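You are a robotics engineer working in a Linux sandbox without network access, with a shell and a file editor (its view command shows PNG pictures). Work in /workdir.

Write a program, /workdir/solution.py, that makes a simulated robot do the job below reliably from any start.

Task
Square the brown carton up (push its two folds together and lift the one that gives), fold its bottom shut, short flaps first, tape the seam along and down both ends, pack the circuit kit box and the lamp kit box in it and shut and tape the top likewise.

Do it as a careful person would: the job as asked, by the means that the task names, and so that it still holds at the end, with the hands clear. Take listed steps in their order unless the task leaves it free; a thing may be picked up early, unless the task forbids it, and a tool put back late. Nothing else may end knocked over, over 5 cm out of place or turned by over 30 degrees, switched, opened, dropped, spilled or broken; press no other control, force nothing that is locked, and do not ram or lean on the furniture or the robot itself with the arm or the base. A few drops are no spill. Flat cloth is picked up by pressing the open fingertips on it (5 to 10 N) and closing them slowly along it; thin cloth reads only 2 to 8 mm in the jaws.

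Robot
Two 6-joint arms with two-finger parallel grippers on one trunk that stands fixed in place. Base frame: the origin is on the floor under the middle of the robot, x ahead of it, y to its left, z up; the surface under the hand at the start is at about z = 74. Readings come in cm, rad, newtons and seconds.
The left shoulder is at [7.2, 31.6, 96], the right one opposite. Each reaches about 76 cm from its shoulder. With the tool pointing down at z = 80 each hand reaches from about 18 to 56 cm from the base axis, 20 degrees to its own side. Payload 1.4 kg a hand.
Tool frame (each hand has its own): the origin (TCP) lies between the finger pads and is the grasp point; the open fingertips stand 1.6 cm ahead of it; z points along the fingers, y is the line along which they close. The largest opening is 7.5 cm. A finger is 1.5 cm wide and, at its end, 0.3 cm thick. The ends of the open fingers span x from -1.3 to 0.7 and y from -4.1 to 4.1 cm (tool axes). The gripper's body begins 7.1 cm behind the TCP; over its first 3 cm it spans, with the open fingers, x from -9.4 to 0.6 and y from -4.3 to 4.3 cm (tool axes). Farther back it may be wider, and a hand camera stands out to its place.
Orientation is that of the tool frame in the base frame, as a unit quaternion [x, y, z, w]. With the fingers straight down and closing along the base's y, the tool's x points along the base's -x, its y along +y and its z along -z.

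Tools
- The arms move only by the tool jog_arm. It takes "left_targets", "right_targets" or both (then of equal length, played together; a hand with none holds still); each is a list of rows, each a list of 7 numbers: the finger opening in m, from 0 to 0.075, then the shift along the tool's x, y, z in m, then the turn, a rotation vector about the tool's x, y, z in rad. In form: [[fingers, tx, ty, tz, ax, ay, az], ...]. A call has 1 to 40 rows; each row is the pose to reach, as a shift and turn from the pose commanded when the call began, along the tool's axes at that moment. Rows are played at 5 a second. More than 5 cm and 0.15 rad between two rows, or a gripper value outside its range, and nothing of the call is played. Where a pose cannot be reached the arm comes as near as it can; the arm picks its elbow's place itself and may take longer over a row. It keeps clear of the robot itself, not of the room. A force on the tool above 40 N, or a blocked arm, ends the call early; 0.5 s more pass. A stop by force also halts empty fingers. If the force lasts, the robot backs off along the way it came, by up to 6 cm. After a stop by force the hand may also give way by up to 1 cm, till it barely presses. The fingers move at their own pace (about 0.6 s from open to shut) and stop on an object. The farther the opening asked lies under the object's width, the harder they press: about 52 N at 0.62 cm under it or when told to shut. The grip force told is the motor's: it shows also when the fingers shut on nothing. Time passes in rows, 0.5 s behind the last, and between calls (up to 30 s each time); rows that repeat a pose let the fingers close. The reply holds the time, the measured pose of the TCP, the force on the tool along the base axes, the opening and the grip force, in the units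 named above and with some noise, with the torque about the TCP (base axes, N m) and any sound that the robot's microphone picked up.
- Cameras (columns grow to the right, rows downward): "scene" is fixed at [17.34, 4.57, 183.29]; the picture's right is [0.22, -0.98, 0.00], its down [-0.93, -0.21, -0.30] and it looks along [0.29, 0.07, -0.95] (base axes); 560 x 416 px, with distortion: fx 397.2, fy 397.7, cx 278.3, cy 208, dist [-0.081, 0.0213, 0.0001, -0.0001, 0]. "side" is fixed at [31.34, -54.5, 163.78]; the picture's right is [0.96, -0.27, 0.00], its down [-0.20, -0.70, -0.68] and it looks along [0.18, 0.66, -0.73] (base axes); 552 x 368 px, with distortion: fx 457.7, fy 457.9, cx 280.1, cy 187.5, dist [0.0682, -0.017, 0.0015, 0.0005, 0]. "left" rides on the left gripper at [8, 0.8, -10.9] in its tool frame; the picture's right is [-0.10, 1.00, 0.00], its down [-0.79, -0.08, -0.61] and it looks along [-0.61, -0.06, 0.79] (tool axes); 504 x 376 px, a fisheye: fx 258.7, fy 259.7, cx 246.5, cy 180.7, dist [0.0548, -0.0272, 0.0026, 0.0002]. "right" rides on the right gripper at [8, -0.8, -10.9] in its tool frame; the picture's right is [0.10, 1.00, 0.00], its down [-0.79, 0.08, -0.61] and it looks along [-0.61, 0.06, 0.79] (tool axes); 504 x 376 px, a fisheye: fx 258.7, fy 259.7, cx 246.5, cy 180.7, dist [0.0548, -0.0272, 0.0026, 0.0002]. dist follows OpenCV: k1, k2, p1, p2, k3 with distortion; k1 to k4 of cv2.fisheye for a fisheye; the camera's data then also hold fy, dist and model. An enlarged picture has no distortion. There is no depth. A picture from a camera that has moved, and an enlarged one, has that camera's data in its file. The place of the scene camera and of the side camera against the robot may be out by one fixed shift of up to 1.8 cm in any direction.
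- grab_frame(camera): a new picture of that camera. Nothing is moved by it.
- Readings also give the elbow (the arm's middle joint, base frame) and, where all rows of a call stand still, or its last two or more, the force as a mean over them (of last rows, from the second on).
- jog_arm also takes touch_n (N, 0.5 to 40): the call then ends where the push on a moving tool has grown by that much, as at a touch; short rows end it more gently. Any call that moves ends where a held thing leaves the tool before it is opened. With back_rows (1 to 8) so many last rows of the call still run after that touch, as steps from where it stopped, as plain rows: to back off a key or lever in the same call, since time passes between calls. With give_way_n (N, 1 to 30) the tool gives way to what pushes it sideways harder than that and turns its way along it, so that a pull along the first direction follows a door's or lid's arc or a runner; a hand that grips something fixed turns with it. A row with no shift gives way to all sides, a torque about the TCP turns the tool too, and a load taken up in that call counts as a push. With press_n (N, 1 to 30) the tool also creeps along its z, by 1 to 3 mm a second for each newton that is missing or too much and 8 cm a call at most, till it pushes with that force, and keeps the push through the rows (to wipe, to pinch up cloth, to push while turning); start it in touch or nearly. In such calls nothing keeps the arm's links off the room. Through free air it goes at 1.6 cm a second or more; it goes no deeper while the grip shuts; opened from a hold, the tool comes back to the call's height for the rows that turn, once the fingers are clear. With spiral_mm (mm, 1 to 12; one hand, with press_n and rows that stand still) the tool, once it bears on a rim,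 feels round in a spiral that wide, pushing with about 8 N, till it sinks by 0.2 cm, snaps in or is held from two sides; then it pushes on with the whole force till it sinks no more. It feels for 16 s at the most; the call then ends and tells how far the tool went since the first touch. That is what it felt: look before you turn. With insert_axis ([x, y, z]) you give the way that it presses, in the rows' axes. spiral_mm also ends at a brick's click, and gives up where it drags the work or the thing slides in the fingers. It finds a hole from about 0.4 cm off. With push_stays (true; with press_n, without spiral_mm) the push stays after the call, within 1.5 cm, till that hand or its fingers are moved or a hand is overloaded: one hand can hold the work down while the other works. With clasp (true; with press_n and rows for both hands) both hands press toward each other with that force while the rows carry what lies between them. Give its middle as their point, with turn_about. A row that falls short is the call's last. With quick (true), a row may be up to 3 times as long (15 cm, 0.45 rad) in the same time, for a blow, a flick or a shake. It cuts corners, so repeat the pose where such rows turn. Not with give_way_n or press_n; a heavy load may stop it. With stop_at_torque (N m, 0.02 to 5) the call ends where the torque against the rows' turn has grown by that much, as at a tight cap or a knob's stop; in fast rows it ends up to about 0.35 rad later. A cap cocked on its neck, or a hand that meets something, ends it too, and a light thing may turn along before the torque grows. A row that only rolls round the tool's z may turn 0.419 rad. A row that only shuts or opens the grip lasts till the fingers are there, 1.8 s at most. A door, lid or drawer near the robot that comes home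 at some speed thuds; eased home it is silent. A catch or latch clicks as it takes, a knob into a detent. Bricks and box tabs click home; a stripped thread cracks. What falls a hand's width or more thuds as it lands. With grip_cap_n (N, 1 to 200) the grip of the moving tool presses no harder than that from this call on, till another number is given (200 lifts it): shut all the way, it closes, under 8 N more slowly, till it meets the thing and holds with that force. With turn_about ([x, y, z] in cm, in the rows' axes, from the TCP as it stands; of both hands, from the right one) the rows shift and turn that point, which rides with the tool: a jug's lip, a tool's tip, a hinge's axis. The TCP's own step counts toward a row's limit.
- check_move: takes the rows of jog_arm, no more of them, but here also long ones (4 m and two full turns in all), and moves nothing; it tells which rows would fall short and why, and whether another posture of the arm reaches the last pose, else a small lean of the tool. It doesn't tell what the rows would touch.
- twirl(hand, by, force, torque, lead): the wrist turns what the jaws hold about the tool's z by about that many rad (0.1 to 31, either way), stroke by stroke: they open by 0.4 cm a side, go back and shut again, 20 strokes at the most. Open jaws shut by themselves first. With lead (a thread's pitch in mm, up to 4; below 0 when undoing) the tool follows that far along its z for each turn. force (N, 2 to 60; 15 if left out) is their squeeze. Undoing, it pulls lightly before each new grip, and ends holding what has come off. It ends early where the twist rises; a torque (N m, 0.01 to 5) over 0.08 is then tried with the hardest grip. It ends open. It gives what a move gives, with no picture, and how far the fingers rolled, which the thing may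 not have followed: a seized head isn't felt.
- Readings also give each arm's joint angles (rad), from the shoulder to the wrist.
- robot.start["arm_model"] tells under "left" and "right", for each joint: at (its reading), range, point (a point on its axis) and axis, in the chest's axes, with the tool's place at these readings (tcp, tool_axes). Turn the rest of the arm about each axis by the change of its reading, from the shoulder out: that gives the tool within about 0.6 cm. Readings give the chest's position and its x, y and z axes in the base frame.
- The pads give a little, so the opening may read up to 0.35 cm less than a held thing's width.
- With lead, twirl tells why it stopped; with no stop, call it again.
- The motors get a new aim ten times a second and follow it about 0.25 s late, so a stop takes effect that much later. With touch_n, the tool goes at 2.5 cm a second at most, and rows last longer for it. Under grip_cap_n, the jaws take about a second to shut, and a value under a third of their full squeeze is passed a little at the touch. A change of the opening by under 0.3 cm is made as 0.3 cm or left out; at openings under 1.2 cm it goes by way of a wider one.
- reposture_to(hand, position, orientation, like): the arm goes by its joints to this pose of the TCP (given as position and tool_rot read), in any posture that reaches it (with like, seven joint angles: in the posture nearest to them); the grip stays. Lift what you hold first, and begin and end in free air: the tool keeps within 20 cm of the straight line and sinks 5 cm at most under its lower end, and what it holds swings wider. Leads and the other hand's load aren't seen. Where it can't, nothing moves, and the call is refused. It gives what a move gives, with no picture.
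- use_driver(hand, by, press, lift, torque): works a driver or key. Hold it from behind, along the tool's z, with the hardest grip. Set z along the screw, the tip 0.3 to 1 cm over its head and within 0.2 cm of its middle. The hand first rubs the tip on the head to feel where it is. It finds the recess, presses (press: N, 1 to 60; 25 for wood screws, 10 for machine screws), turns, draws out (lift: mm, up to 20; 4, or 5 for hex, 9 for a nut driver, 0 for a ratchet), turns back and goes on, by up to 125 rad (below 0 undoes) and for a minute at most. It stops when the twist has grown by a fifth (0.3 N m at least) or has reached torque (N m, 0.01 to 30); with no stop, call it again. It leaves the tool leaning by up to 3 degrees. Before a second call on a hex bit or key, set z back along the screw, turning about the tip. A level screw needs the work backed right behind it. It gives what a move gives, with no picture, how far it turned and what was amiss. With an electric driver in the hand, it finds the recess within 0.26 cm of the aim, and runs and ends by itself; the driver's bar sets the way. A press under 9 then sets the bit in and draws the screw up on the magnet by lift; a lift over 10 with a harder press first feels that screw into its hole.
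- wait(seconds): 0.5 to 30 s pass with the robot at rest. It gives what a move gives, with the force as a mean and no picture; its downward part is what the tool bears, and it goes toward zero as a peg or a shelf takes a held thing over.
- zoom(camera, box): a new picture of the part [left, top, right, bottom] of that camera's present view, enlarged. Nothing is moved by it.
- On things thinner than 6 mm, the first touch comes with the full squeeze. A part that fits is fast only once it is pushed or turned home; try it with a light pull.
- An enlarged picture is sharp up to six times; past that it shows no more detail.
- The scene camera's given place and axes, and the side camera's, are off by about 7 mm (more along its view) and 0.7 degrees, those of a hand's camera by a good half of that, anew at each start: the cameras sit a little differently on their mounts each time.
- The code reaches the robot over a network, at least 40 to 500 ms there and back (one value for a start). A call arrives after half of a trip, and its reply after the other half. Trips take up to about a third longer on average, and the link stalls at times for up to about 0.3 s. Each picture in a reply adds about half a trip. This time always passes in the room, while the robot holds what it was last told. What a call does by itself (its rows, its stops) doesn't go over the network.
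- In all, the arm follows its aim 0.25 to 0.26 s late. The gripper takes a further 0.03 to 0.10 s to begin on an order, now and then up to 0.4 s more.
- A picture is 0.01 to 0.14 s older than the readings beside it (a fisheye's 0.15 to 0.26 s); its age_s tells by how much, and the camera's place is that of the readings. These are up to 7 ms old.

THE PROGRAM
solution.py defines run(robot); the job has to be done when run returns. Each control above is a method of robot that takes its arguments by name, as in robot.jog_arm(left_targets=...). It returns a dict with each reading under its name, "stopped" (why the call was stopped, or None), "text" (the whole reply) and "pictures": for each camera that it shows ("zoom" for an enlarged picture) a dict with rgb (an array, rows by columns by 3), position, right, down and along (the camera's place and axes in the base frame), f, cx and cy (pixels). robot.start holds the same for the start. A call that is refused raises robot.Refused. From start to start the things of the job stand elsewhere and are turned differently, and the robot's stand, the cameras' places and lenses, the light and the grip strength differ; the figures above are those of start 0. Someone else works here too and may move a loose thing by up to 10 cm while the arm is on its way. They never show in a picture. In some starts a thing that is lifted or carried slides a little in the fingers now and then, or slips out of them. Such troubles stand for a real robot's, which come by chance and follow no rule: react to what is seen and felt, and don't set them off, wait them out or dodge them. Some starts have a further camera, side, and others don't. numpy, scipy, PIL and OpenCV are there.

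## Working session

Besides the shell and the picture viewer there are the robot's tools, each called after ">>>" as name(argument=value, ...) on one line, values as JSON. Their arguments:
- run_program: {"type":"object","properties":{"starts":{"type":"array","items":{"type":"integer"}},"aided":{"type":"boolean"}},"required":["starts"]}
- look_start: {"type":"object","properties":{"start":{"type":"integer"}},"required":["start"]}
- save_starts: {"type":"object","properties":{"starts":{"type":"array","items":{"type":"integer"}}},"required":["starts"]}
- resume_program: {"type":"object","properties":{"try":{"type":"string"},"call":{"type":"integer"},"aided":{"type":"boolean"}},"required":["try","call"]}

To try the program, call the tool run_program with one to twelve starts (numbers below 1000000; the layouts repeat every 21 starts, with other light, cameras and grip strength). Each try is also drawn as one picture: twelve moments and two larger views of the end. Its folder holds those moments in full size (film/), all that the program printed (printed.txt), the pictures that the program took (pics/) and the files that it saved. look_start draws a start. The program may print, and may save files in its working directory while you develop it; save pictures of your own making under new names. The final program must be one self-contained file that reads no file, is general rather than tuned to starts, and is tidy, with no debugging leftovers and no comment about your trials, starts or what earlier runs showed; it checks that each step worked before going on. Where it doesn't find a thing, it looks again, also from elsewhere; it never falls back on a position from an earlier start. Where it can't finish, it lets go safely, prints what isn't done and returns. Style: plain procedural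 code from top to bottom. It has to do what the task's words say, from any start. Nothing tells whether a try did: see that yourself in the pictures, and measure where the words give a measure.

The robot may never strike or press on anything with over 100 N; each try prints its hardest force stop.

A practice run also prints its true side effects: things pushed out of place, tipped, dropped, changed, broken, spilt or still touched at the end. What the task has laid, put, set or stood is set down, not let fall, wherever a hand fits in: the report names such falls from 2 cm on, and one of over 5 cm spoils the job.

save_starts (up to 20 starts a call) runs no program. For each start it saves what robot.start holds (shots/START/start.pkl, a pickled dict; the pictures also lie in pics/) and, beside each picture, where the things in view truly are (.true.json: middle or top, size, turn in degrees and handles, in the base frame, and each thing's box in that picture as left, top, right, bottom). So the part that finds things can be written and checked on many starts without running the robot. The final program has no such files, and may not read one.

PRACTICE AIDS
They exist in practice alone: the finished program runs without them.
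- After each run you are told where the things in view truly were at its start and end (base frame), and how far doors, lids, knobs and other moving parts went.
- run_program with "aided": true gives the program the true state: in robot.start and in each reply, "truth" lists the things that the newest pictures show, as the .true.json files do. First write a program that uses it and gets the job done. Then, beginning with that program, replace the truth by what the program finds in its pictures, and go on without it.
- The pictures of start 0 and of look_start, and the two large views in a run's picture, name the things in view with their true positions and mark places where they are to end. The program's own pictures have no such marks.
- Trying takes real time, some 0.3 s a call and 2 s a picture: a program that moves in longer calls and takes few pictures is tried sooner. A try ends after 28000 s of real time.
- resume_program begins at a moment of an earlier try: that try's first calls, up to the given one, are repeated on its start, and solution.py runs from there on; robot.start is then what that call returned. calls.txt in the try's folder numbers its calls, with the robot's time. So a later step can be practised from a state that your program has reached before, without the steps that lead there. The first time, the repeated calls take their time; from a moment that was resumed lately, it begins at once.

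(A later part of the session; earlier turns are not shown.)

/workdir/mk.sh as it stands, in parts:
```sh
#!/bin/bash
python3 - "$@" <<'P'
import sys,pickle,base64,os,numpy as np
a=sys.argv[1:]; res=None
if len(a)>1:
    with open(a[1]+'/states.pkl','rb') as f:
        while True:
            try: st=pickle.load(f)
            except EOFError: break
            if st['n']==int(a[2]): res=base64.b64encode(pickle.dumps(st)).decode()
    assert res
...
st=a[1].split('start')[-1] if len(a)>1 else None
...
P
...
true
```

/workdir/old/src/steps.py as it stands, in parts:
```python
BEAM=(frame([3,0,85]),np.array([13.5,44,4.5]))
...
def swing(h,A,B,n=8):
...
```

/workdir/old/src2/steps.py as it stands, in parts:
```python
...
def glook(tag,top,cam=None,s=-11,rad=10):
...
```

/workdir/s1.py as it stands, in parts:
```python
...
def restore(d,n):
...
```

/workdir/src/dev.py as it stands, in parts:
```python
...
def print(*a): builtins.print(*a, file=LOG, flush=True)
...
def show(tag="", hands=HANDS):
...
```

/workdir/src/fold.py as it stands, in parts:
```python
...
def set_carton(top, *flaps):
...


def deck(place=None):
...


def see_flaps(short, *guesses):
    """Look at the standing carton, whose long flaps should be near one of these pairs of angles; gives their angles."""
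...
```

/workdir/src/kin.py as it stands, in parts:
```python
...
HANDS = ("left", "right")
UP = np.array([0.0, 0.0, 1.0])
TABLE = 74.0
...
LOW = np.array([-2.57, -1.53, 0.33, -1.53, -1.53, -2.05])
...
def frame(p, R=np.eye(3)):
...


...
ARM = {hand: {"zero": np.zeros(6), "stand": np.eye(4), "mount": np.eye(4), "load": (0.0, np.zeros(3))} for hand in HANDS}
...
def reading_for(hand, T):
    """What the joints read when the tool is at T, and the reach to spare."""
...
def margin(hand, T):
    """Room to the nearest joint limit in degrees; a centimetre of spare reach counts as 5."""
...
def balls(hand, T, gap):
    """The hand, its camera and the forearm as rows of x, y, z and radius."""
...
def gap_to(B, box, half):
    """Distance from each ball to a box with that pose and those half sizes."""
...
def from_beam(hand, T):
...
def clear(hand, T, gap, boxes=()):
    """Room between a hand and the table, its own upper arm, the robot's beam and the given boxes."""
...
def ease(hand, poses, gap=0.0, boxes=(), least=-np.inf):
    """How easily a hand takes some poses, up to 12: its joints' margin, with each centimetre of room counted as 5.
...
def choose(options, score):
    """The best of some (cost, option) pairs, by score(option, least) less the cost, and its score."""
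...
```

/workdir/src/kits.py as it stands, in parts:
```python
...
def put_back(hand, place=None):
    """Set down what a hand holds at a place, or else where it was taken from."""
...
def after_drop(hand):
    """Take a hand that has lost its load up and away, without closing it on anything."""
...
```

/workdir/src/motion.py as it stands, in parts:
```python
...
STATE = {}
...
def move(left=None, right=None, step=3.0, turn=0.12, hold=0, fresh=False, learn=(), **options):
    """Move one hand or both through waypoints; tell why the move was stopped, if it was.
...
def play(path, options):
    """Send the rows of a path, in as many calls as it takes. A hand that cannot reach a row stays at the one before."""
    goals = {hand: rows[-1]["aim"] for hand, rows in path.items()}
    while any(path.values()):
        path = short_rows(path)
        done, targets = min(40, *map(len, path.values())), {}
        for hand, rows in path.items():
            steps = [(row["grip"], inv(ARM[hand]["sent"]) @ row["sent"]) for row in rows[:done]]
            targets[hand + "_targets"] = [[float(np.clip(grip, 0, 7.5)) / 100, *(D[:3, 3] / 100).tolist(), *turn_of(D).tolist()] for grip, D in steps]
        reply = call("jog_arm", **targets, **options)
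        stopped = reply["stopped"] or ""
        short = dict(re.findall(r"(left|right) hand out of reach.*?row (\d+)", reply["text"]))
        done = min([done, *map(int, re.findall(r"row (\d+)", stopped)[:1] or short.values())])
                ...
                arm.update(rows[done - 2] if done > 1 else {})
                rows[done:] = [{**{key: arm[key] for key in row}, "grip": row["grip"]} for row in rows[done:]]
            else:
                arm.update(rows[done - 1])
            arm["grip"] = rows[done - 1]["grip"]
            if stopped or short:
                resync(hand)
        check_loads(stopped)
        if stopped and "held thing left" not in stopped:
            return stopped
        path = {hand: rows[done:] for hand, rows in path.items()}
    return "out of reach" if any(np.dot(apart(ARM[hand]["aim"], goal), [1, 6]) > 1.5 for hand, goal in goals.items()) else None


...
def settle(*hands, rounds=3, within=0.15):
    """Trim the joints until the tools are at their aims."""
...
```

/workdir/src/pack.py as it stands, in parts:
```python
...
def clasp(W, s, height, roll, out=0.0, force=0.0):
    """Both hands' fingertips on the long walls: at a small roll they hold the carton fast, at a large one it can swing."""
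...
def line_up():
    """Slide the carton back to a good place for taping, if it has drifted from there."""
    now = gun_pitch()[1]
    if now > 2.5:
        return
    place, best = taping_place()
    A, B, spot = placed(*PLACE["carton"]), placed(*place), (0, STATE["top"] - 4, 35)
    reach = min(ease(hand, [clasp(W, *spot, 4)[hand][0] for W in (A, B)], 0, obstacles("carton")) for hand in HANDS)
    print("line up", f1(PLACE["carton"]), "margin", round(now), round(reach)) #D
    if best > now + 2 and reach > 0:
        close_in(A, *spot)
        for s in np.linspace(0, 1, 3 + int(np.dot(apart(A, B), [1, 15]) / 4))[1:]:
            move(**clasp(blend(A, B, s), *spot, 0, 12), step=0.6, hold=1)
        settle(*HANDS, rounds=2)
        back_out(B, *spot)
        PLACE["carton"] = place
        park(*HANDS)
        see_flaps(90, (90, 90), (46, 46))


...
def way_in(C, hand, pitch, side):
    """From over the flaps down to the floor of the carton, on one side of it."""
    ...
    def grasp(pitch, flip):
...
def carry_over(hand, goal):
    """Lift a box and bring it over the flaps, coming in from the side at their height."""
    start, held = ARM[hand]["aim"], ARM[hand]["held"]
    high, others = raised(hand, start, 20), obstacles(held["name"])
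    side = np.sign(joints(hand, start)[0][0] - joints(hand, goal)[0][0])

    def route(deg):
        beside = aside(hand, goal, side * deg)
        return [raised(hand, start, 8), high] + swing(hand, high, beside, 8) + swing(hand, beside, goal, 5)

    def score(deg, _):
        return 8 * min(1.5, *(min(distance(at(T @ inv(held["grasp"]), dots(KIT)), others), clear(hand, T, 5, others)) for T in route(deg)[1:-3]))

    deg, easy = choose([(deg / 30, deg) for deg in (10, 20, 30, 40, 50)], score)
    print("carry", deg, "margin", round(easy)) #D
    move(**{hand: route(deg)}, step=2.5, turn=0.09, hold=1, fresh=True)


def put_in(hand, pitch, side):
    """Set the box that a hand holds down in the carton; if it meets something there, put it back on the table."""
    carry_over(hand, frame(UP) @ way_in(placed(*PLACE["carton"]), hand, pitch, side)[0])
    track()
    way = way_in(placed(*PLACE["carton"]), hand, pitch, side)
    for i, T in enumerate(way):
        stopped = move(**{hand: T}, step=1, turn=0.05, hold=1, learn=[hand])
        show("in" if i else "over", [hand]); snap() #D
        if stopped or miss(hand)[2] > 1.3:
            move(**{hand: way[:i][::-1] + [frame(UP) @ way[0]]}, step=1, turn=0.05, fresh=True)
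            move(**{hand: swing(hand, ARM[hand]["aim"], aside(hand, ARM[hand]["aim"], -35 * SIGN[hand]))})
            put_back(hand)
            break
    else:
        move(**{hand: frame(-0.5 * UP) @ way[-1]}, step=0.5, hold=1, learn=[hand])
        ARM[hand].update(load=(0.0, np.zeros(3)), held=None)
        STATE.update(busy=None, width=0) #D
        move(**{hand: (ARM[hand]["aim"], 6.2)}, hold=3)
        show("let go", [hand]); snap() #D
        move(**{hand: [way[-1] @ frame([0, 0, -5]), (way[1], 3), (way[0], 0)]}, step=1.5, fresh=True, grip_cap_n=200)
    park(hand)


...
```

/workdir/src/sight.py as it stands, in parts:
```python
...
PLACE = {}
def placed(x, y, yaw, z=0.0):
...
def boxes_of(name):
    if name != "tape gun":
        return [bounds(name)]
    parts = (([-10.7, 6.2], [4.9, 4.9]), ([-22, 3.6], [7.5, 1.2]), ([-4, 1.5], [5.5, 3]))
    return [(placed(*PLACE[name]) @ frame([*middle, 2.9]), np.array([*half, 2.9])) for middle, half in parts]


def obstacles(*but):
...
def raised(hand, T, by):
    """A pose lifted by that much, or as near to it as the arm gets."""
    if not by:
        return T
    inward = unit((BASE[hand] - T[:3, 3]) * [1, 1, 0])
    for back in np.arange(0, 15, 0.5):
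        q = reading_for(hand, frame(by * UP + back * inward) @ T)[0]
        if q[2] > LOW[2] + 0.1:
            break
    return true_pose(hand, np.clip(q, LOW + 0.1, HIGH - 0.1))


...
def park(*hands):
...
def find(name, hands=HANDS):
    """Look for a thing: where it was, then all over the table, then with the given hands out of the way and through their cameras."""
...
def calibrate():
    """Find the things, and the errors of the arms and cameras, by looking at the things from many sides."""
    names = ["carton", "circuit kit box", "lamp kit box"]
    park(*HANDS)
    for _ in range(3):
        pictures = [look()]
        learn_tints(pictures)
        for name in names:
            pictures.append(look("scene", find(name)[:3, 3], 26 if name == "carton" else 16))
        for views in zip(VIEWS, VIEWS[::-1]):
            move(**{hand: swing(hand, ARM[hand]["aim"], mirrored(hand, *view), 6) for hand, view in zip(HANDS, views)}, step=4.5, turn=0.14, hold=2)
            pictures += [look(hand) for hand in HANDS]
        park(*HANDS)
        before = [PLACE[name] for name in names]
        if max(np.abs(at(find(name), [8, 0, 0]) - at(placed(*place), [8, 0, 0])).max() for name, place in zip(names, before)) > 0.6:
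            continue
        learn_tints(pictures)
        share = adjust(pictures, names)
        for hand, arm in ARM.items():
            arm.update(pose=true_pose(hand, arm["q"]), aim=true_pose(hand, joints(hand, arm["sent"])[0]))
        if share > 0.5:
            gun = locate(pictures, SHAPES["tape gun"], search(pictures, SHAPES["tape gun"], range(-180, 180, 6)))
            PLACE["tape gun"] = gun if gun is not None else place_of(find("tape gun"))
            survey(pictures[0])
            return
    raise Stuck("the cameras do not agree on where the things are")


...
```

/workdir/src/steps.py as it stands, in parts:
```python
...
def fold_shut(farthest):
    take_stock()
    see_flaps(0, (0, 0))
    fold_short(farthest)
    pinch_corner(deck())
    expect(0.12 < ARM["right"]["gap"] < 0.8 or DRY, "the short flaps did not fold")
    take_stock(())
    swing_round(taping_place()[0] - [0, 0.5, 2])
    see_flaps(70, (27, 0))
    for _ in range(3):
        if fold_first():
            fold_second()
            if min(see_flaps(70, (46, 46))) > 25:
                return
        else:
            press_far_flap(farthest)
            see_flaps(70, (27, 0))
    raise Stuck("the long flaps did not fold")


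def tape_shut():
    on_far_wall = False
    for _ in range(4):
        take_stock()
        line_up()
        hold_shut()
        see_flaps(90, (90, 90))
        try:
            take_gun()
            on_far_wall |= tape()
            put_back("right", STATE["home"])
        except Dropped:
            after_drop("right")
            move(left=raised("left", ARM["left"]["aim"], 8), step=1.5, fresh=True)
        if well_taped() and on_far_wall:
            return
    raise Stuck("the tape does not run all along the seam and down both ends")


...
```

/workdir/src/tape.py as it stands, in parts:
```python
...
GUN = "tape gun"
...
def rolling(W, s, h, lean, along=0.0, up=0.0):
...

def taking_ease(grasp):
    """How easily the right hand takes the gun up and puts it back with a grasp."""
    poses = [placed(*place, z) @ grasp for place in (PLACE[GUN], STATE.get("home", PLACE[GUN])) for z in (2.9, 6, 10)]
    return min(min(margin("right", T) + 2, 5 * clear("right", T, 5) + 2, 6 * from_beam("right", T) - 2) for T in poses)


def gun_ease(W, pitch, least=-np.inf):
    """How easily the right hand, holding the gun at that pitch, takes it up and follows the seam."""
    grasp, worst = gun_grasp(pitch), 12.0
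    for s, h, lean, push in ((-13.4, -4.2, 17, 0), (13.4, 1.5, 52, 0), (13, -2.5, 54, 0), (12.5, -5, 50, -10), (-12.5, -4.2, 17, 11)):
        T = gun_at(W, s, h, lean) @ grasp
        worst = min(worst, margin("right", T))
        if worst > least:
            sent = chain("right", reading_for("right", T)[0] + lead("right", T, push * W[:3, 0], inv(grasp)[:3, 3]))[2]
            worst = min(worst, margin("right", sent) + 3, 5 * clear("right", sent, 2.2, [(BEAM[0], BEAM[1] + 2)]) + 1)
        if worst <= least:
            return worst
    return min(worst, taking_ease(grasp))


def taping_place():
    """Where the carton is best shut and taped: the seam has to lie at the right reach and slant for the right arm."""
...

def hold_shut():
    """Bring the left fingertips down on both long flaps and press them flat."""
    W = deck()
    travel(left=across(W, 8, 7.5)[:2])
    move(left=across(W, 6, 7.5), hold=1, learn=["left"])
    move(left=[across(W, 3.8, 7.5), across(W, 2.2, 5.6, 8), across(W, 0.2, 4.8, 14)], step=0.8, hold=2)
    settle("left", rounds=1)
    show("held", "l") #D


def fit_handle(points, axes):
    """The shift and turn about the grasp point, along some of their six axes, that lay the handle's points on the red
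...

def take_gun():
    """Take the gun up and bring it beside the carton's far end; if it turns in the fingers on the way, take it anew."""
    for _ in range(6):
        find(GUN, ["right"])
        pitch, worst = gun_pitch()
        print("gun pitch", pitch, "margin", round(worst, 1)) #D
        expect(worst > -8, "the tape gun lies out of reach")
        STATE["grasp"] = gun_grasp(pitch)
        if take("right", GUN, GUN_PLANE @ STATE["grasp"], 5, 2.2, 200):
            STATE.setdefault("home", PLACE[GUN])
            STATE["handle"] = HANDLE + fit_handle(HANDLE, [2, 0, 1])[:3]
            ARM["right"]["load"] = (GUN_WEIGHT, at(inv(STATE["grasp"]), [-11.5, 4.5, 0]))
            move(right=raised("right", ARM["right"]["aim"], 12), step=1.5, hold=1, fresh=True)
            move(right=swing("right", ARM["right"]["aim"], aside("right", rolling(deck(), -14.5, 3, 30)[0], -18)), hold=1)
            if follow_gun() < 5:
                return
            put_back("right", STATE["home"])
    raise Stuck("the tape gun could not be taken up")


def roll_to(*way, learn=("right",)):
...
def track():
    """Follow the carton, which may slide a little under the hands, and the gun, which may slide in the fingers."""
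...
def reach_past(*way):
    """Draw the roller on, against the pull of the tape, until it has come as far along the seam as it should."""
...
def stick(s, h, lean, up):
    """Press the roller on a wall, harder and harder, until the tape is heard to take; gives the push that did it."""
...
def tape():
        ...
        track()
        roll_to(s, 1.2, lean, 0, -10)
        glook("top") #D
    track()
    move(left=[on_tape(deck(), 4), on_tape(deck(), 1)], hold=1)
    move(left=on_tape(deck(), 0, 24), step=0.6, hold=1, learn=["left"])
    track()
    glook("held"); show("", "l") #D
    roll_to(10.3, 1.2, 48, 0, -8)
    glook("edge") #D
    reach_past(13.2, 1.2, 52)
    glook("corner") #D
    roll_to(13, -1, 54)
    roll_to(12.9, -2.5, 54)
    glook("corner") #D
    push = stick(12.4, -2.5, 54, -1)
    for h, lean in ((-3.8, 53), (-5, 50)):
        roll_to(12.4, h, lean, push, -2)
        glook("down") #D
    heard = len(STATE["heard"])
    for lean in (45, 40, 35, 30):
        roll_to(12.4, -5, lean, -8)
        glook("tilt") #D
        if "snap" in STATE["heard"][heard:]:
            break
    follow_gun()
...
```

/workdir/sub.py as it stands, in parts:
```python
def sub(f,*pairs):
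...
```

```bash
cd /workdir && cat > /tmp/a.py <<'E'
exec(open('/workdir/s1.py').read())
restore('runs/103_start45',358)
builtins.print(PLACE)
W=placed(*PLACE['carton'])
for s,hh in ((0,6.7),(-3,6.7),(0,8)):
  for h in HANDS:
    T=clasp(W,s,hh,35,4)[h][0]; B=balls(h,T,0)
    builtins.print(s,hh,h,margin(h,T),clear(h,T,0),from_beam(h,T),[round(gap_to(B,*b).min(),1) for b in obstacles('carton')],np.degrees(reading_for(h,T)[0]))
E
python3 /tmp/a.py | sed 's/np.float64//g'
```

```text
{'carton': array([  40.11,   -9.83, -159.9 ]), 'tape gun': array([ 66.31, -32.14,  10.48])}
0 6.7 left 24.838364908119328 2.93570374689436 2.93570374689436 [(28.1), (33.1), (36.4)] [-43.11  23.98 149.52 -52.68   6.98 -39.86]
0 6.7 right 29.33847466507498 4.788896916831902 17.74317287919021 [(4.6), (-0.7), (10.7)] [ -7.02  34.62 113.18  18.2   58.43 -38.62]
-3 6.7 left 28.331208057950327 4.788896916831902 5.75298625627933 [(27.8), (33.6), (35.8)] [-37.8   25.67 146.02 -51.12   2.41 -37.14]
-3 6.7 right 29.82891584919969 4.788896916831902 20.56046001358663 [(2.9), (-1.0), (8.6)] [ -5.    38.39 106.47  17.78  57.94 -34.79]
0 8 left 25.034682407482318 2.9356904502473595 2.9356904502473595 [(28.2), (33.2), (36.5)] [-43.1   20.2  149.31 -48.7    6.97 -39.86]
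0 8 right 29.33610559451549 6.088896916831899 17.7431697089652 [(5.2), (0.4), (11.5)] [ -7.03  32.69 112.61  20.71  58.43 -38.64]
```

```bash
cd /workdir && cp -r src old/src_103 && python3 - <<'E'
from sub import *
sub('tape.py',
('''def taking_ease(grasp):
    """How easily the right hand takes the gun up and puts it back with a grasp."""
    poses = [placed(*place, z) @ grasp for place in (PLACE[GUN], STATE.get("home", PLACE[GUN])) for z in (2.9, 6, 10)]
    return min(min(margin("right", T) + 2, 5 * clear("right", T, 5) + 2, 6 * from_beam("right", T) - 2) for T in poses)
''','''def taking_ease(W, grasp):
    """How easily the right hand takes the gun up from beside the carton, and puts it back, with a grasp."""
    poses = [placed(*place, z) @ grasp for place in (PLACE[GUN], STATE.get("home", PLACE[GUN])) for z in (2.9, 6, 10)]
    carton = (W @ frame(-8 * UP), np.array([11.2, 7.7, 10]))
    return min(min(margin("right", T) + 2, 5 * clear("right", T, 5, [carton]) + 2, 6 * from_beam("right", T) - 2) for T in poses)
'''),
('((-13.4, -4.2, 17, 0), (13.4, 1.5, 52, 0), (13, -2.5, 54, 0), (12.5, -5, 50, -10), (-12.5, -4.2, 17, 11))','((-13.4, -4.2, 17, 0), (13.2, 1.2, 50, 4), (13, -2.5, 50, 2), (12.5, -5, 48, 0), (-12.5, -4.2, 17, 11))'),
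('5 * clear("right", sent, 2.2, [(BEAM[0], BEAM[1] + 2)]) + 1)','5 * clear("right", sent, 2.2, [(BEAM[0], BEAM[1] + 1.3)]))'),
('return min(worst, taking_ease(grasp))','return min(worst, taking_ease(W, grasp))'),
('''    settle("left", rounds=1)
    show("held", "l") #D
''','''    settle("left", rounds=1)
    show("held", "l") #D
    set_carton(STATE["top"], 90, 90, 90)
    track()
'''),
('find(GUN, ["right"])','find(GUN)'),
('''    roll_to(10.3, 1.2, 48, 0, -8)
    glook("edge") #D
    reach_past(13.2, 1.2, 52)
    glook("corner") #D
    roll_to(13, -1, 54)
    roll_to(12.9, -2.5, 54)
    glook("corner") #D
    push = stick(12.4, -2.5, 54, -1)
    for h, lean in ((-3.8, 53), (-5, 50)):
''','''    roll_to(10.3, 1.2, 47, 0, -8)
    glook("edge") #D
    reach_past(13.2, 1.2, 49)
    glook("corner") #D
    roll_to(13, -1, 50)
    roll_to(12.9, -2.5, 50)
    glook("corner") #D
    push = stick(12.4, -2.5, 50.5, -1)
    for h, lean in ((-3.8, 50), (-5, 49)):
'''),
('''    W = deck()
    R = W[:3, :3]
    move(right=swing("right", ARM["right"]["aim"], rolling(W, -14.5, 3, 30)[0], 3) + [rolling(W, -14.5, -2, 22)], hold=1)
''','''    W = deck()
    R = W[:3, :3]
    move(right=swing("right", ARM["right"]["aim"], rolling(W, -14.5, 3, 30)[0], 3) + [rolling(W, -14.5, -2, 22)], hold=1)
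'''))
sub('steps.py',
('''        hold_shut()
        see_flaps(90, (90, 90))
        try:
            take_gun()
            on_far_wall''','''        try:
            take_gun()
            hold_shut()
            on_far_wall'''),
('taping_place()[0] - [0, 0.5, 2]','taping_place()[0] + [0.4, 0.4, -1.5]'),
('''    for hand, arm in ARM.items():
        with contextlib.suppress(Stuck, STATE["robot"].Refused):
            if arm.get("held"):''','''    for hand in ("right", "left", "right"):
        arm = ARM[hand]
        with contextlib.suppress(Stuck, STATE["robot"].Refused):
            if arm.get("held"):'''),
('''            after_drop("right")
            move(left=raised("left", ARM["left"]["aim"], 8), step=1.5, fresh=True)
''','''            after_drop("right")
            move(left=raised("left", ARM["left"]["aim"], max(0, TABLE + STATE["top"] + 9 - ARM["left"]["aim"][2, 3])), step=1.5, fresh=True)
'''))
sub('sight.py',
('''    parts = (([-10.7, 6.2], [4.9, 4.9]), ([-22, 3.6], [7.5, 1.2]), ([-4, 1.5], [5.5, 3]))
    return [(placed(*PLACE[name]) @ frame([*middle, 2.9]), np.array([*half, 2.9])) for middle, half in parts]
''','''    parts = (([-10.7, 6.2], [4.9, 4.9, 2.9]), ([-22, 3.6], [7.5, 1.2, 1.8]), ([-4, 1.5], [5.5, 3, 2.9]))
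    return [(placed(*PLACE[name]) @ frame([*middle, 2.9]), np.array(half)) for middle, half in parts]
'''),
('''        if q[2] > LOW[2] + 0.1:
''','''        if q[2] > LOW[2] + 0.1 + 0.01 * by:
'''))
sub('pack.py',
('''    if now > 2.5:
        return
    place, best = taping_place()
    A, B, spot = placed(*PLACE["carton"]), placed(*place), (0, STATE["top"] - 4, 35)
    reach = min(ease(hand, [clasp(W, *spot, 4)[hand][0] for W in (A, B)], 0, obstacles("carton")) for hand in HANDS)
''','''    if now > 3.5:
        return
    place, best = taping_place()
    A, B = placed(*PLACE["carton"]), placed(*place)
    spot, reach = choose([(cost, (0, STATE["top"] - depth, 35)) for cost, depth in ((0, 4), (4, 2.5))],
                         lambda spot, _: min(ease(hand, [clasp(W, *spot, 4)[hand][0] for W in (A, B)], 0, obstacles("carton")) for hand in HANDS))
'''),
('''    """Lift a box and bring it over the flaps, coming in from the side at their height."""''','''    """Lift a box and bring it over the flaps, coming in from the side at their height; tell whether it got there."""'''),
('''    move(**{hand: route(deg)}, step=2.5, turn=0.09, hold=1, fresh=True)
''','''    return not move(**{hand: route(deg)}, step=2.5, turn=0.09, hold=1, fresh=True)
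'''),
('''    carry_over(hand, frame(UP) @ way_in(placed(*PLACE["carton"]), hand, pitch, side)[0])
    track()
''','''    if not carry_over(hand, frame(UP) @ way_in(placed(*PLACE["carton"]), hand, pitch, side)[0]):
        put_back(hand)
        park(hand)
        return
    track()
'''))
sub('motion.py',
('''    """Send the rows of a path, in as many calls as it takes. A hand that cannot reach a row stays at the one before."""
    goals = {hand: rows[-1]["aim"] for hand, rows in path.items()}
''','''    """Send the rows of a path, in as many calls as it takes. A hand that cannot reach a row stays at the one before.
    A stretched arm reckons its own friction as a great force, so its first stop by force is not believed."""
    goals, patient = {hand: rows[-1]["aim"] for hand, rows in path.items()}, True
'''),
('''        if stopped and "held thing left" not in stopped:
            return stopped
''','''        if patient and any(f"({hand} hand): the force on the tool" in stopped and ARM[hand]["q"][2] < 0.65 for hand in path):
            patient, done = False, done - 1
        elif stopped and "held thing left" not in stopped:
            return stopped
'''))
E
grep -n "q\[2\]\|was blocked" src/*.py | cut -c1-150; ./mk.sh none.py; cat all.sh; ./all.sh 2>&1 | tail -60
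```

```text
src/kin.py:92:    R3 = R2 @ spin("y", q[2] - np.pi / 2)
src/sight.py:302:        if q[2] > LOW[2] + 0.1 + 0.01 * by:
square at 46.2,-2.5,-104.0 -> 44.0,-2.0,-114.0 margin 12
drag ((-14, -3, 0), (14, 3, 0)) margin 12
fold at 47.0,4.8,-114.0 margin 12.0
tape at 42.2,-10.8,-176.0,54.0 margin 12.0
gun pitch 54 margin 12.0
fold at 38.0,-6.0,-95.0 margin 12.0
slide (-1, 60) margin 12
pack circuit kit box left 78 margin 12 [('l', 88, 5), ('l', 78, 12), ('l', 68, 12), ('r', 88, 12), ('r', 78, 12), ('r', 68, 12)]
carry 10 margin 12
pack lamp kit box left 78 margin 12 [('l', 88, 5), ('l', 78, 12), ('l', 68, 12), ('r', 88, 12), ('r', 78, 12), ('r', 68, 12)]
carry 10 margin 12
fold at 38.0,-6.0,-95.0 margin 12.0
tape at 43.1,-10.3,-168.0,54.0 margin 9.3
gun pitch 57 margin 7.8
dry ok, calls to 264
#!/bin/bash
export OMP_NUM_THREADS=1
one() { python3 dry.py $1 2>&1 | python3 -c "
import sys,re
o=[]
for l in sys.stdin:
    l=l.strip(); l=re.sub(r'\.\d+(?=[, ]|$)','',l) if not l.startswith('!!') else l
    l=re.sub(r'\[\(.*','',l).replace(' margin ',' m').replace(' kit box','').replace('square at','sq').replace('tape at','T').replace('fold at','F').replace('gun pitch','g').replace('dry ok, calls to','ok')
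    o.append(l[:70])
print('== $1',' | '.join(o)[:${W:-900}])"; }
export -f one
printf '%s\n' ${@:-$(seq 0 20)} | xargs -P2 -I{} bash -c 'one {}'
== 0 sq 45,1,-85 -> 48,4,-72 m12 | drag ((-14, 9, 0), (14, -9, 0)) m12 | F 43,6,-95 m12 | T 44,-9,-176,72 m9 | g 63 m10 | F 44,0,-95 m12 | slide (-1, 60) m12 | pack lamp left 68 m12  | carry 10 m12 | pack circuit left 68 m-21  | shift circuit left 64,25,-12 -> 57,24,-6 m18 h 2 p 55 skew 0 | pack circuit left 68 m12  | carry 10 m12 | F 44,0,-95 m12 | T 44,-12,-172,54 m8 | g 60 m8 | ok 276
== 1 sq 53,-16,-59 -> 54,-14,-72 m10 | shift circuit left 51,13,169 -> 39,33,185 m15 h 8 p 85 skew 0 | drag ((-14, -9, 0), (14, 9, 0)) m12 | F 44,-6,-95 m12 | T 42,-10,-176,54 m12 | g 54 m12 | F 40,-4,-95 m12 | slide (-1, 60) m12 | pack circuit left 78 m12  | carry 10 m12 | pack lamp left 78 m12  | carry 10 m12 | F 40,-4,-95 m12 | T 43,-10,-168,54 m9 | g 57 m7 | ok 274
== 2 sq 46,-2,-104 -> 44,-2,-114 m12 | drag ((-14, -3, 0), (14, 3, 0)) m12 | F 47,4,-114 m12 | T 42,-10,-176,54 m12 | g 54 m12 | F 38,-6,-95 m12 | slide (-1, 60) m12 | pack circuit left 78 m12  | carry 10 m12 | pack lamp left 78 m12  | carry 10 m12 | F 38,-6,-95 m12 | T 43,-10,-168,54 m9 | g 57 m7 | ok 264
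== 3 sq 47,2,-90 -> 47,2,-90 m9 | shift lamp left 50,35,173 -> 51,39,166 m17 h 2 p 85 skew 0 | shift circuit left 49,28,2 -> 48,51,1 m15 h 8 p 85 skew 0 | F 42,8,-95 m12 | T 42,-10,-176,54 m12 | g 54 m12 | F 40,-4,-95 m12 | slide (-1, 60) m12 | pack circuit left 78 m12  | carry 10 m12 | pack lamp left 78 m12  | carry 10 m12 | F 40,-4,-95 m12 | T 43,-10,-168,54 m9 | g 57 m7 | ok 276
== 4 sq 47,-7,-116 -> 48,-8,-114 m10 | shift circuit left 52,20,-151 -> 39,27,-210 m18 h 2 p 85 skew 0 | drag ((-14, -3, 0), (14, 3, 0)) m12 | F 44,-2,-95 m12 | T 42,-10,-176,54 m12 | g 54 m12 | F 38,-6,-95 m12 | slide (-1, 60) m12 | pack circuit left 78 m12  | carry 10 m12 | pack lamp left 68 m12  | carry 10 m12 | F 38,-6,-95 m12 | T 43,-10,-168,54 m9 | g 57 m7 | ok 273
== 5 sq 47,-7,-100 -> 46,-6,-100 m10 | shift circuit left 50,19,28 -> 42,30,25 m18 h 2 p 85 skew 0 | drag ((-14, -3, 0), (14, 3, 0)) m12 | F 47,1,-100 m8 | T 42,-10,-176,54 m12 | g 54 m12 | F 38,-6,-95 m12 | slide (-1, 60) m12 | pack circuit left 78 m12  | carry 10 m12 | pack lamp left 68 m-5  | shift lamp left 59,35,144 -> 57,36,136 m18 h 2 p 55 skew 0 | pack lamp left 68 m12  | carry 10 m12 | F 38,-6,-95 m12 | T 43,-10,-168,54 m9 | g 57 m7 | ok 283
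== 6 sq 52,7,-90 -> 48,2,-86 m12 | drag ((-8, 9, 0), (14, -9, 0)) m12 | F 43,6,-95 m12 | T 44,-9,-176,66 m8 | g 63 m10 | F 44,0,-95 m12 | slide (-1, 60) m12 | pack circuit left 68 m12  | carry 10 m12 | pack lamp left 78 m12  | carry 10 m12 | F 44,0,-95 m12 | T 44,-9,-172,72 m7 | g 75 m5 | ok 264
== 7 sq 52,-3,-90 -> 52,-3,-90 m10 | shift circuit left 60,20,-3 -> 63,27,-3 m16 h 2 p 35 skew 0 | F 44,2,-95 m12 | T 45,-15,-184,54 m10 | g 57 m11 | F 44,0,-95 m12 | slide (-1, 60) m12 | pack lamp left 78 m12  | carry 10 m12 | pack circuit left 68 m-13  | shift circuit left 63,27,-3 -> 57,27,-3 m18 h 2 p 55 skew 0 | pack circuit left 68 m12  | carry 10 m12 | F 44,0,-95 m12 | T 45,-15,-176,54 m9 | g 60 m8 | ok 277
== 8 sq 54,12,-24 -> 46,6,-79 m8 | shift circuit left 43,34,-5 -> 36,48,56 m6 h 8 p 85 skew 0 | drag ((-14, 9, 0), (8, -9, 0)) m12 | F 40,12,-95 m12 | T 40,-5,-172,60 m9 | g 66 m6 | F 40,-4,-95 m12 | slide (-1, 60) m12 | pack lamp left 78 m12  | carry 10 m12 | pack circuit left 78 m12  | carry 10 m12 | F 40,-4,-95 m12 | T 41,-7,-164,54 m8 | g 57 m7 | ok 280
== 9 sq 42,-8,-90 -> 42,8,-100 m12 | shift lamp left 42,35,-128 -> 39,45,-130 m18 h 2 p 85 skew 0 | shift circuit right 49,18,165 -> 66,-6,251 m16 h 2 p 35 skew 20 | drag ((-14, -3, 0), (14, 3, 0)) m12 | !! [47] right m-5.1 clear 10.7 [ 55.  74.  14.  67. -16.  64.] | !! [48] right m-2.3 clear 11.1 [ 54.  73.  16.  66. -16.  64.] | F 40,12,-95 m12 | !! [51] right m13.1 clear -0.2 [-41.  -0. 102.  75.   3. -41.] | !! [53] right m35.3 clear 0.0 [ 72.  36. 123. -53. -34. -66.] | T 42,-10,-176,54 m12 | g 54 m12 | F 38,-6,-95 m12 | slide (-1, 60) m12 | pack lamp left 78 m12  | carry 10 m12 | pack circuit right 88 m-49  | shift circuit right 66,-6,251 -> 51,-21,216 m16 h 2 p 35 skew 0 | pack circuit right 88 m12  | carry 10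 m12 | F 38,-6,-95 m12 | T 43,-10,-168,54 m9 | g 57 m7 | ok 298
== 11 sq 53,0,-87 -> 46,6,-72 m10 | shift circuit left 38,38,106 -> 36,48,81 m18 h 2 p 85 skew 0 | drag ((-14, 9, 0), (8, -9, 0)) m12 | F 40,12,-95 m12 | T 40,-8,-172,54 m12 | g 54 m12 | F 38,-6,-95 m12 | slide (-1, 60) m12 | pack circuit left 78 m12  | carry 10 m12 | pack lamp left 78 m12  | carry 10 m12 | F 38,-6,-95 m12 | T 43,-10,-168,54 m9 | g 57 m7 | ok 277
== 10 sq 50,-4,-82 -> 50,-4,-82 m10 | shift circuit left 64,23,174 -> 63,27,177 m17 h 2 p 55 skew 0 | F 44,2,-95 m12 | T 45,-15,-184,60 m11 | g 57 m11 | F 44,0,-95 m12 | slide (-1, 60) m12 | pack lamp left 78 m9  | carry 10 m12 | pack circuit left 68 m-13  | shift circuit left 63,27,177 -> 57,27,176 m18 h 2 p 55 skew 0 | pack circuit left 68 m12  | carry 10 m12 | F 44,0,-95 m12 | T 45,-15,-176,54 m9 | g 60 m8 | ok 276
== 12 sq 48,2,-106 -> 46,2,-100 m9 | shift circuit left 46,26,0 -> 60,36,56 m16 h 2 p 35 skew 0 | drag ((-14, 9, 0), (14, -9, 0)) m12 | F 43,6,-95 m12 | T 40,-8,-172,54 m12 | g 54 m12 | F 38,-6,-95 m12 | slide (-1, 60) m12 | pack lamp left 78 m12  | carry 10 m12 | pack circuit left 68 m-5  | shift circuit left 60,36,56 -> 57,36,56 m18 h 2 p 55 skew 0 | pack circuit left 68 m12  | carry 10 m12 | F 38,-6,-95 m12 | T 43,-10,-168,54 m9 | g 57 m7 | ok 284
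== 13 sq 47,-3,-90 -> 47,-3,-90 m10 | shift circuit left 49,23,2 -> 39,42,70 m15 h 8 p 85 skew 0 | F 44,2,-95 m12 | T 42,-10,-176,54 m12 | g 54 m12 | F 38,-6,-95 m12 | slide (-1, 60) m12 | pack lamp left 78 m12  | carry 10 m12 | pack circuit left 78 m12  | carry 10 m12 | F 38,-6,-95 m12 | T 43,-10,-168,54 m9 | g 57 m7 | ok 268
== 15 sq 48,1,-94 -> 48,1,-94 m9 | shift circuit left 54,28,2 -> 60,36,31 m17 h 2 p 70 skew 0 | F 44,2,-95 m12 | T 44,-12,-180,54 m9 | g 57 m11 | F 44,0,-95 m12 | slide (-1, 60) m12 | pack lamp left 78 m12  | carry 10 m12 | pack circuit left 68 m-5  | shift circuit left 60,36,31 -> 57,36,31 m18 h 2 p 55 skew 0 | pack circuit left 68 m12  | carry 10 m12 | F 44,0,-95 m12 | T 45,-12,-176,72 m9 | g 75 m5 | ok 277
== 14 sq 49,-23,-114 -> 48,-18,-114 m10 | shift circuit left 65,0,-42 -> 66,12,-66 m7 h 2 p 45 skew 0 | drag ((-14, 3, 0), (8, -3, 0)) m12 | F 49,-10,-105 m12 | T 43,-16,-184,72 m11 | g 66 m8 | F 38,-10,-125 m2 | slide (-1, 60) m12 | pack circuit right 68 m-100  | shift circuit left 66,12,-66 -> 51,-6,-88 m18 h 2 p 45 skew 0 | pack circuit right 68 m11  | carry 10 m12 | pack lamp right 68 m-148  | shift lamp left 78,13,-180 -> 51,-3,-166 m16 h 2 p 35 skew 0 | pack lamp right 68 m9  | carry 10 m12 | F 44,-22,-95 m12 | slide (-1, 60) m12 | T 45,-12,-176,72 m9 | g 75 m5 | ok 301
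== 17 sq 48,-9,-110 -> 48,-9,-110 m8 | shift circuit left 51,17,-10 -> 45,30,-50 m18 h 2 p 85 skew 0 | F 44,-2,-95 m12 | T 45,-15,-184,60 m11 | g 57 m11 | F 44,0,-95 m12 | slide (-1, 60) m12 | pack circuit left 78 m12  | carry 10 m12 | pack lamp left 68 m-7  | shift lamp left 61,29,146 -> 57,30,155 m18 h 2 p 55 skew 0 | pack lamp left 68 m12  | carry 10 m12 | F 44,0,-95 m12 | T 45,-15,-176,54 m9 | g 60 m8 | ok 276
== 18 sq 43,11,-123 -> 42,0,-121 m8 | drag ((-8, -9, 0), (8, 9, 0)) m12 | F 45,6,-121 m10 | T 37,-3,-164,54 m12 | g 57 m12 | F 38,-4,-95 m12 | slide (-1, 60) m12 | pack circuit left 78 m12  | carry 10 m12 | pack lamp left 78 m12  | carry 10 m12 | F 38,-4,-95 m12 | T 39,-5,-160,42 m7 | g 45 m5 | ok 267
== 16 sq 44,-23,-117 -> 48,-18,-114 m10 | shift circuit right 67,-8,-42 -> 69,-18,60 m16 h 2 p 35 skew 20 | drag ((-14, -9, 0), (8, 9, 0)) m12 | F 46,-18,-105 m6 | !! [45] right m-4.4 clear 17.4 [-11.  40.  44.  92.  45. -85.] | !! [46] right m-2.4 clear 16.1 [-11.  40.  40.  90.  45. -85.] | T 47,-18,-188,54 m6 | g 63 m10 | F 43,-8,-125 m-5 | slide (-1, 60) m12 | pack circuit right 88 m-47  | shift lamp left 73,2,123 -> 54,-9,165 m16 h 2 p 35 skew 20 | pack lamp right 68 m8  | carry 10 m12 | pack circuit right 88 m-47  | slide (-1, 60) m12 | pack circuit right 68 m-51  | shift circuit right 69,-18,60 -> 57,-33,21 m16 h 2 p 35 skew 0 | pack circuit right 68 m12  | carry 10 m12 | F 49,-20,-95 m12 | slide (-1, 60) m12 | T 47,-21,-184,54 m9 | g 63 m9 | ok 308
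== 19 sq 49,-8,-91 -> 50,-6,-86 m10 | shift circuit left 52,17,-11 -> 60,36,-18 m15 h 8 p 70 skew 0 | drag ((-14, 9, 0), (14, -9, 0)) m12 | F 44,2,-95 m12 | T 42,-10,-176,54 m12 | g 54 m12 | F 40,-4,-95 m12 | slide (-1, 60) m12 | pack lamp left 88 m6  | carry 10 m12 | pack circuit left 68 m-5  | shift circuit left 60,36,-18 -> 57,36,-18 m18 h 2 p 55 skew 0 | pack circuit left 68 m12  | carry 10 m12 | F 40,-4,-95 m12 | T 43,-10,-168,54 m9 | g 57 m7 | ok 285
== 20 sq 50,1,-98 -> 48,2,-86 m10 | shift circuit left 59,29,12 -> 60,33,3 m18 h 2 p 70 skew 0 | drag ((-14, 9, 0), (14, -9, 0)) m12 | F 43,6,-95 m12 | T 44,-9,-176,72 m9 | g 63 m10 | F 44,0,-95 m12 | slide (-1, 60) m12 | pack lamp left 78 m12  | carry 10 m12 | pack circuit left 68 m1  | shift circuit left 60,33,3 -> 57,33,3 m18 h 2 p 70 skew 0 | pack circuit left 68 m12  | carry 10 m12 | F 44,0,-95 m12 | T 44,-12,-172,54 m9 | g 60 m8 | ok 285
```

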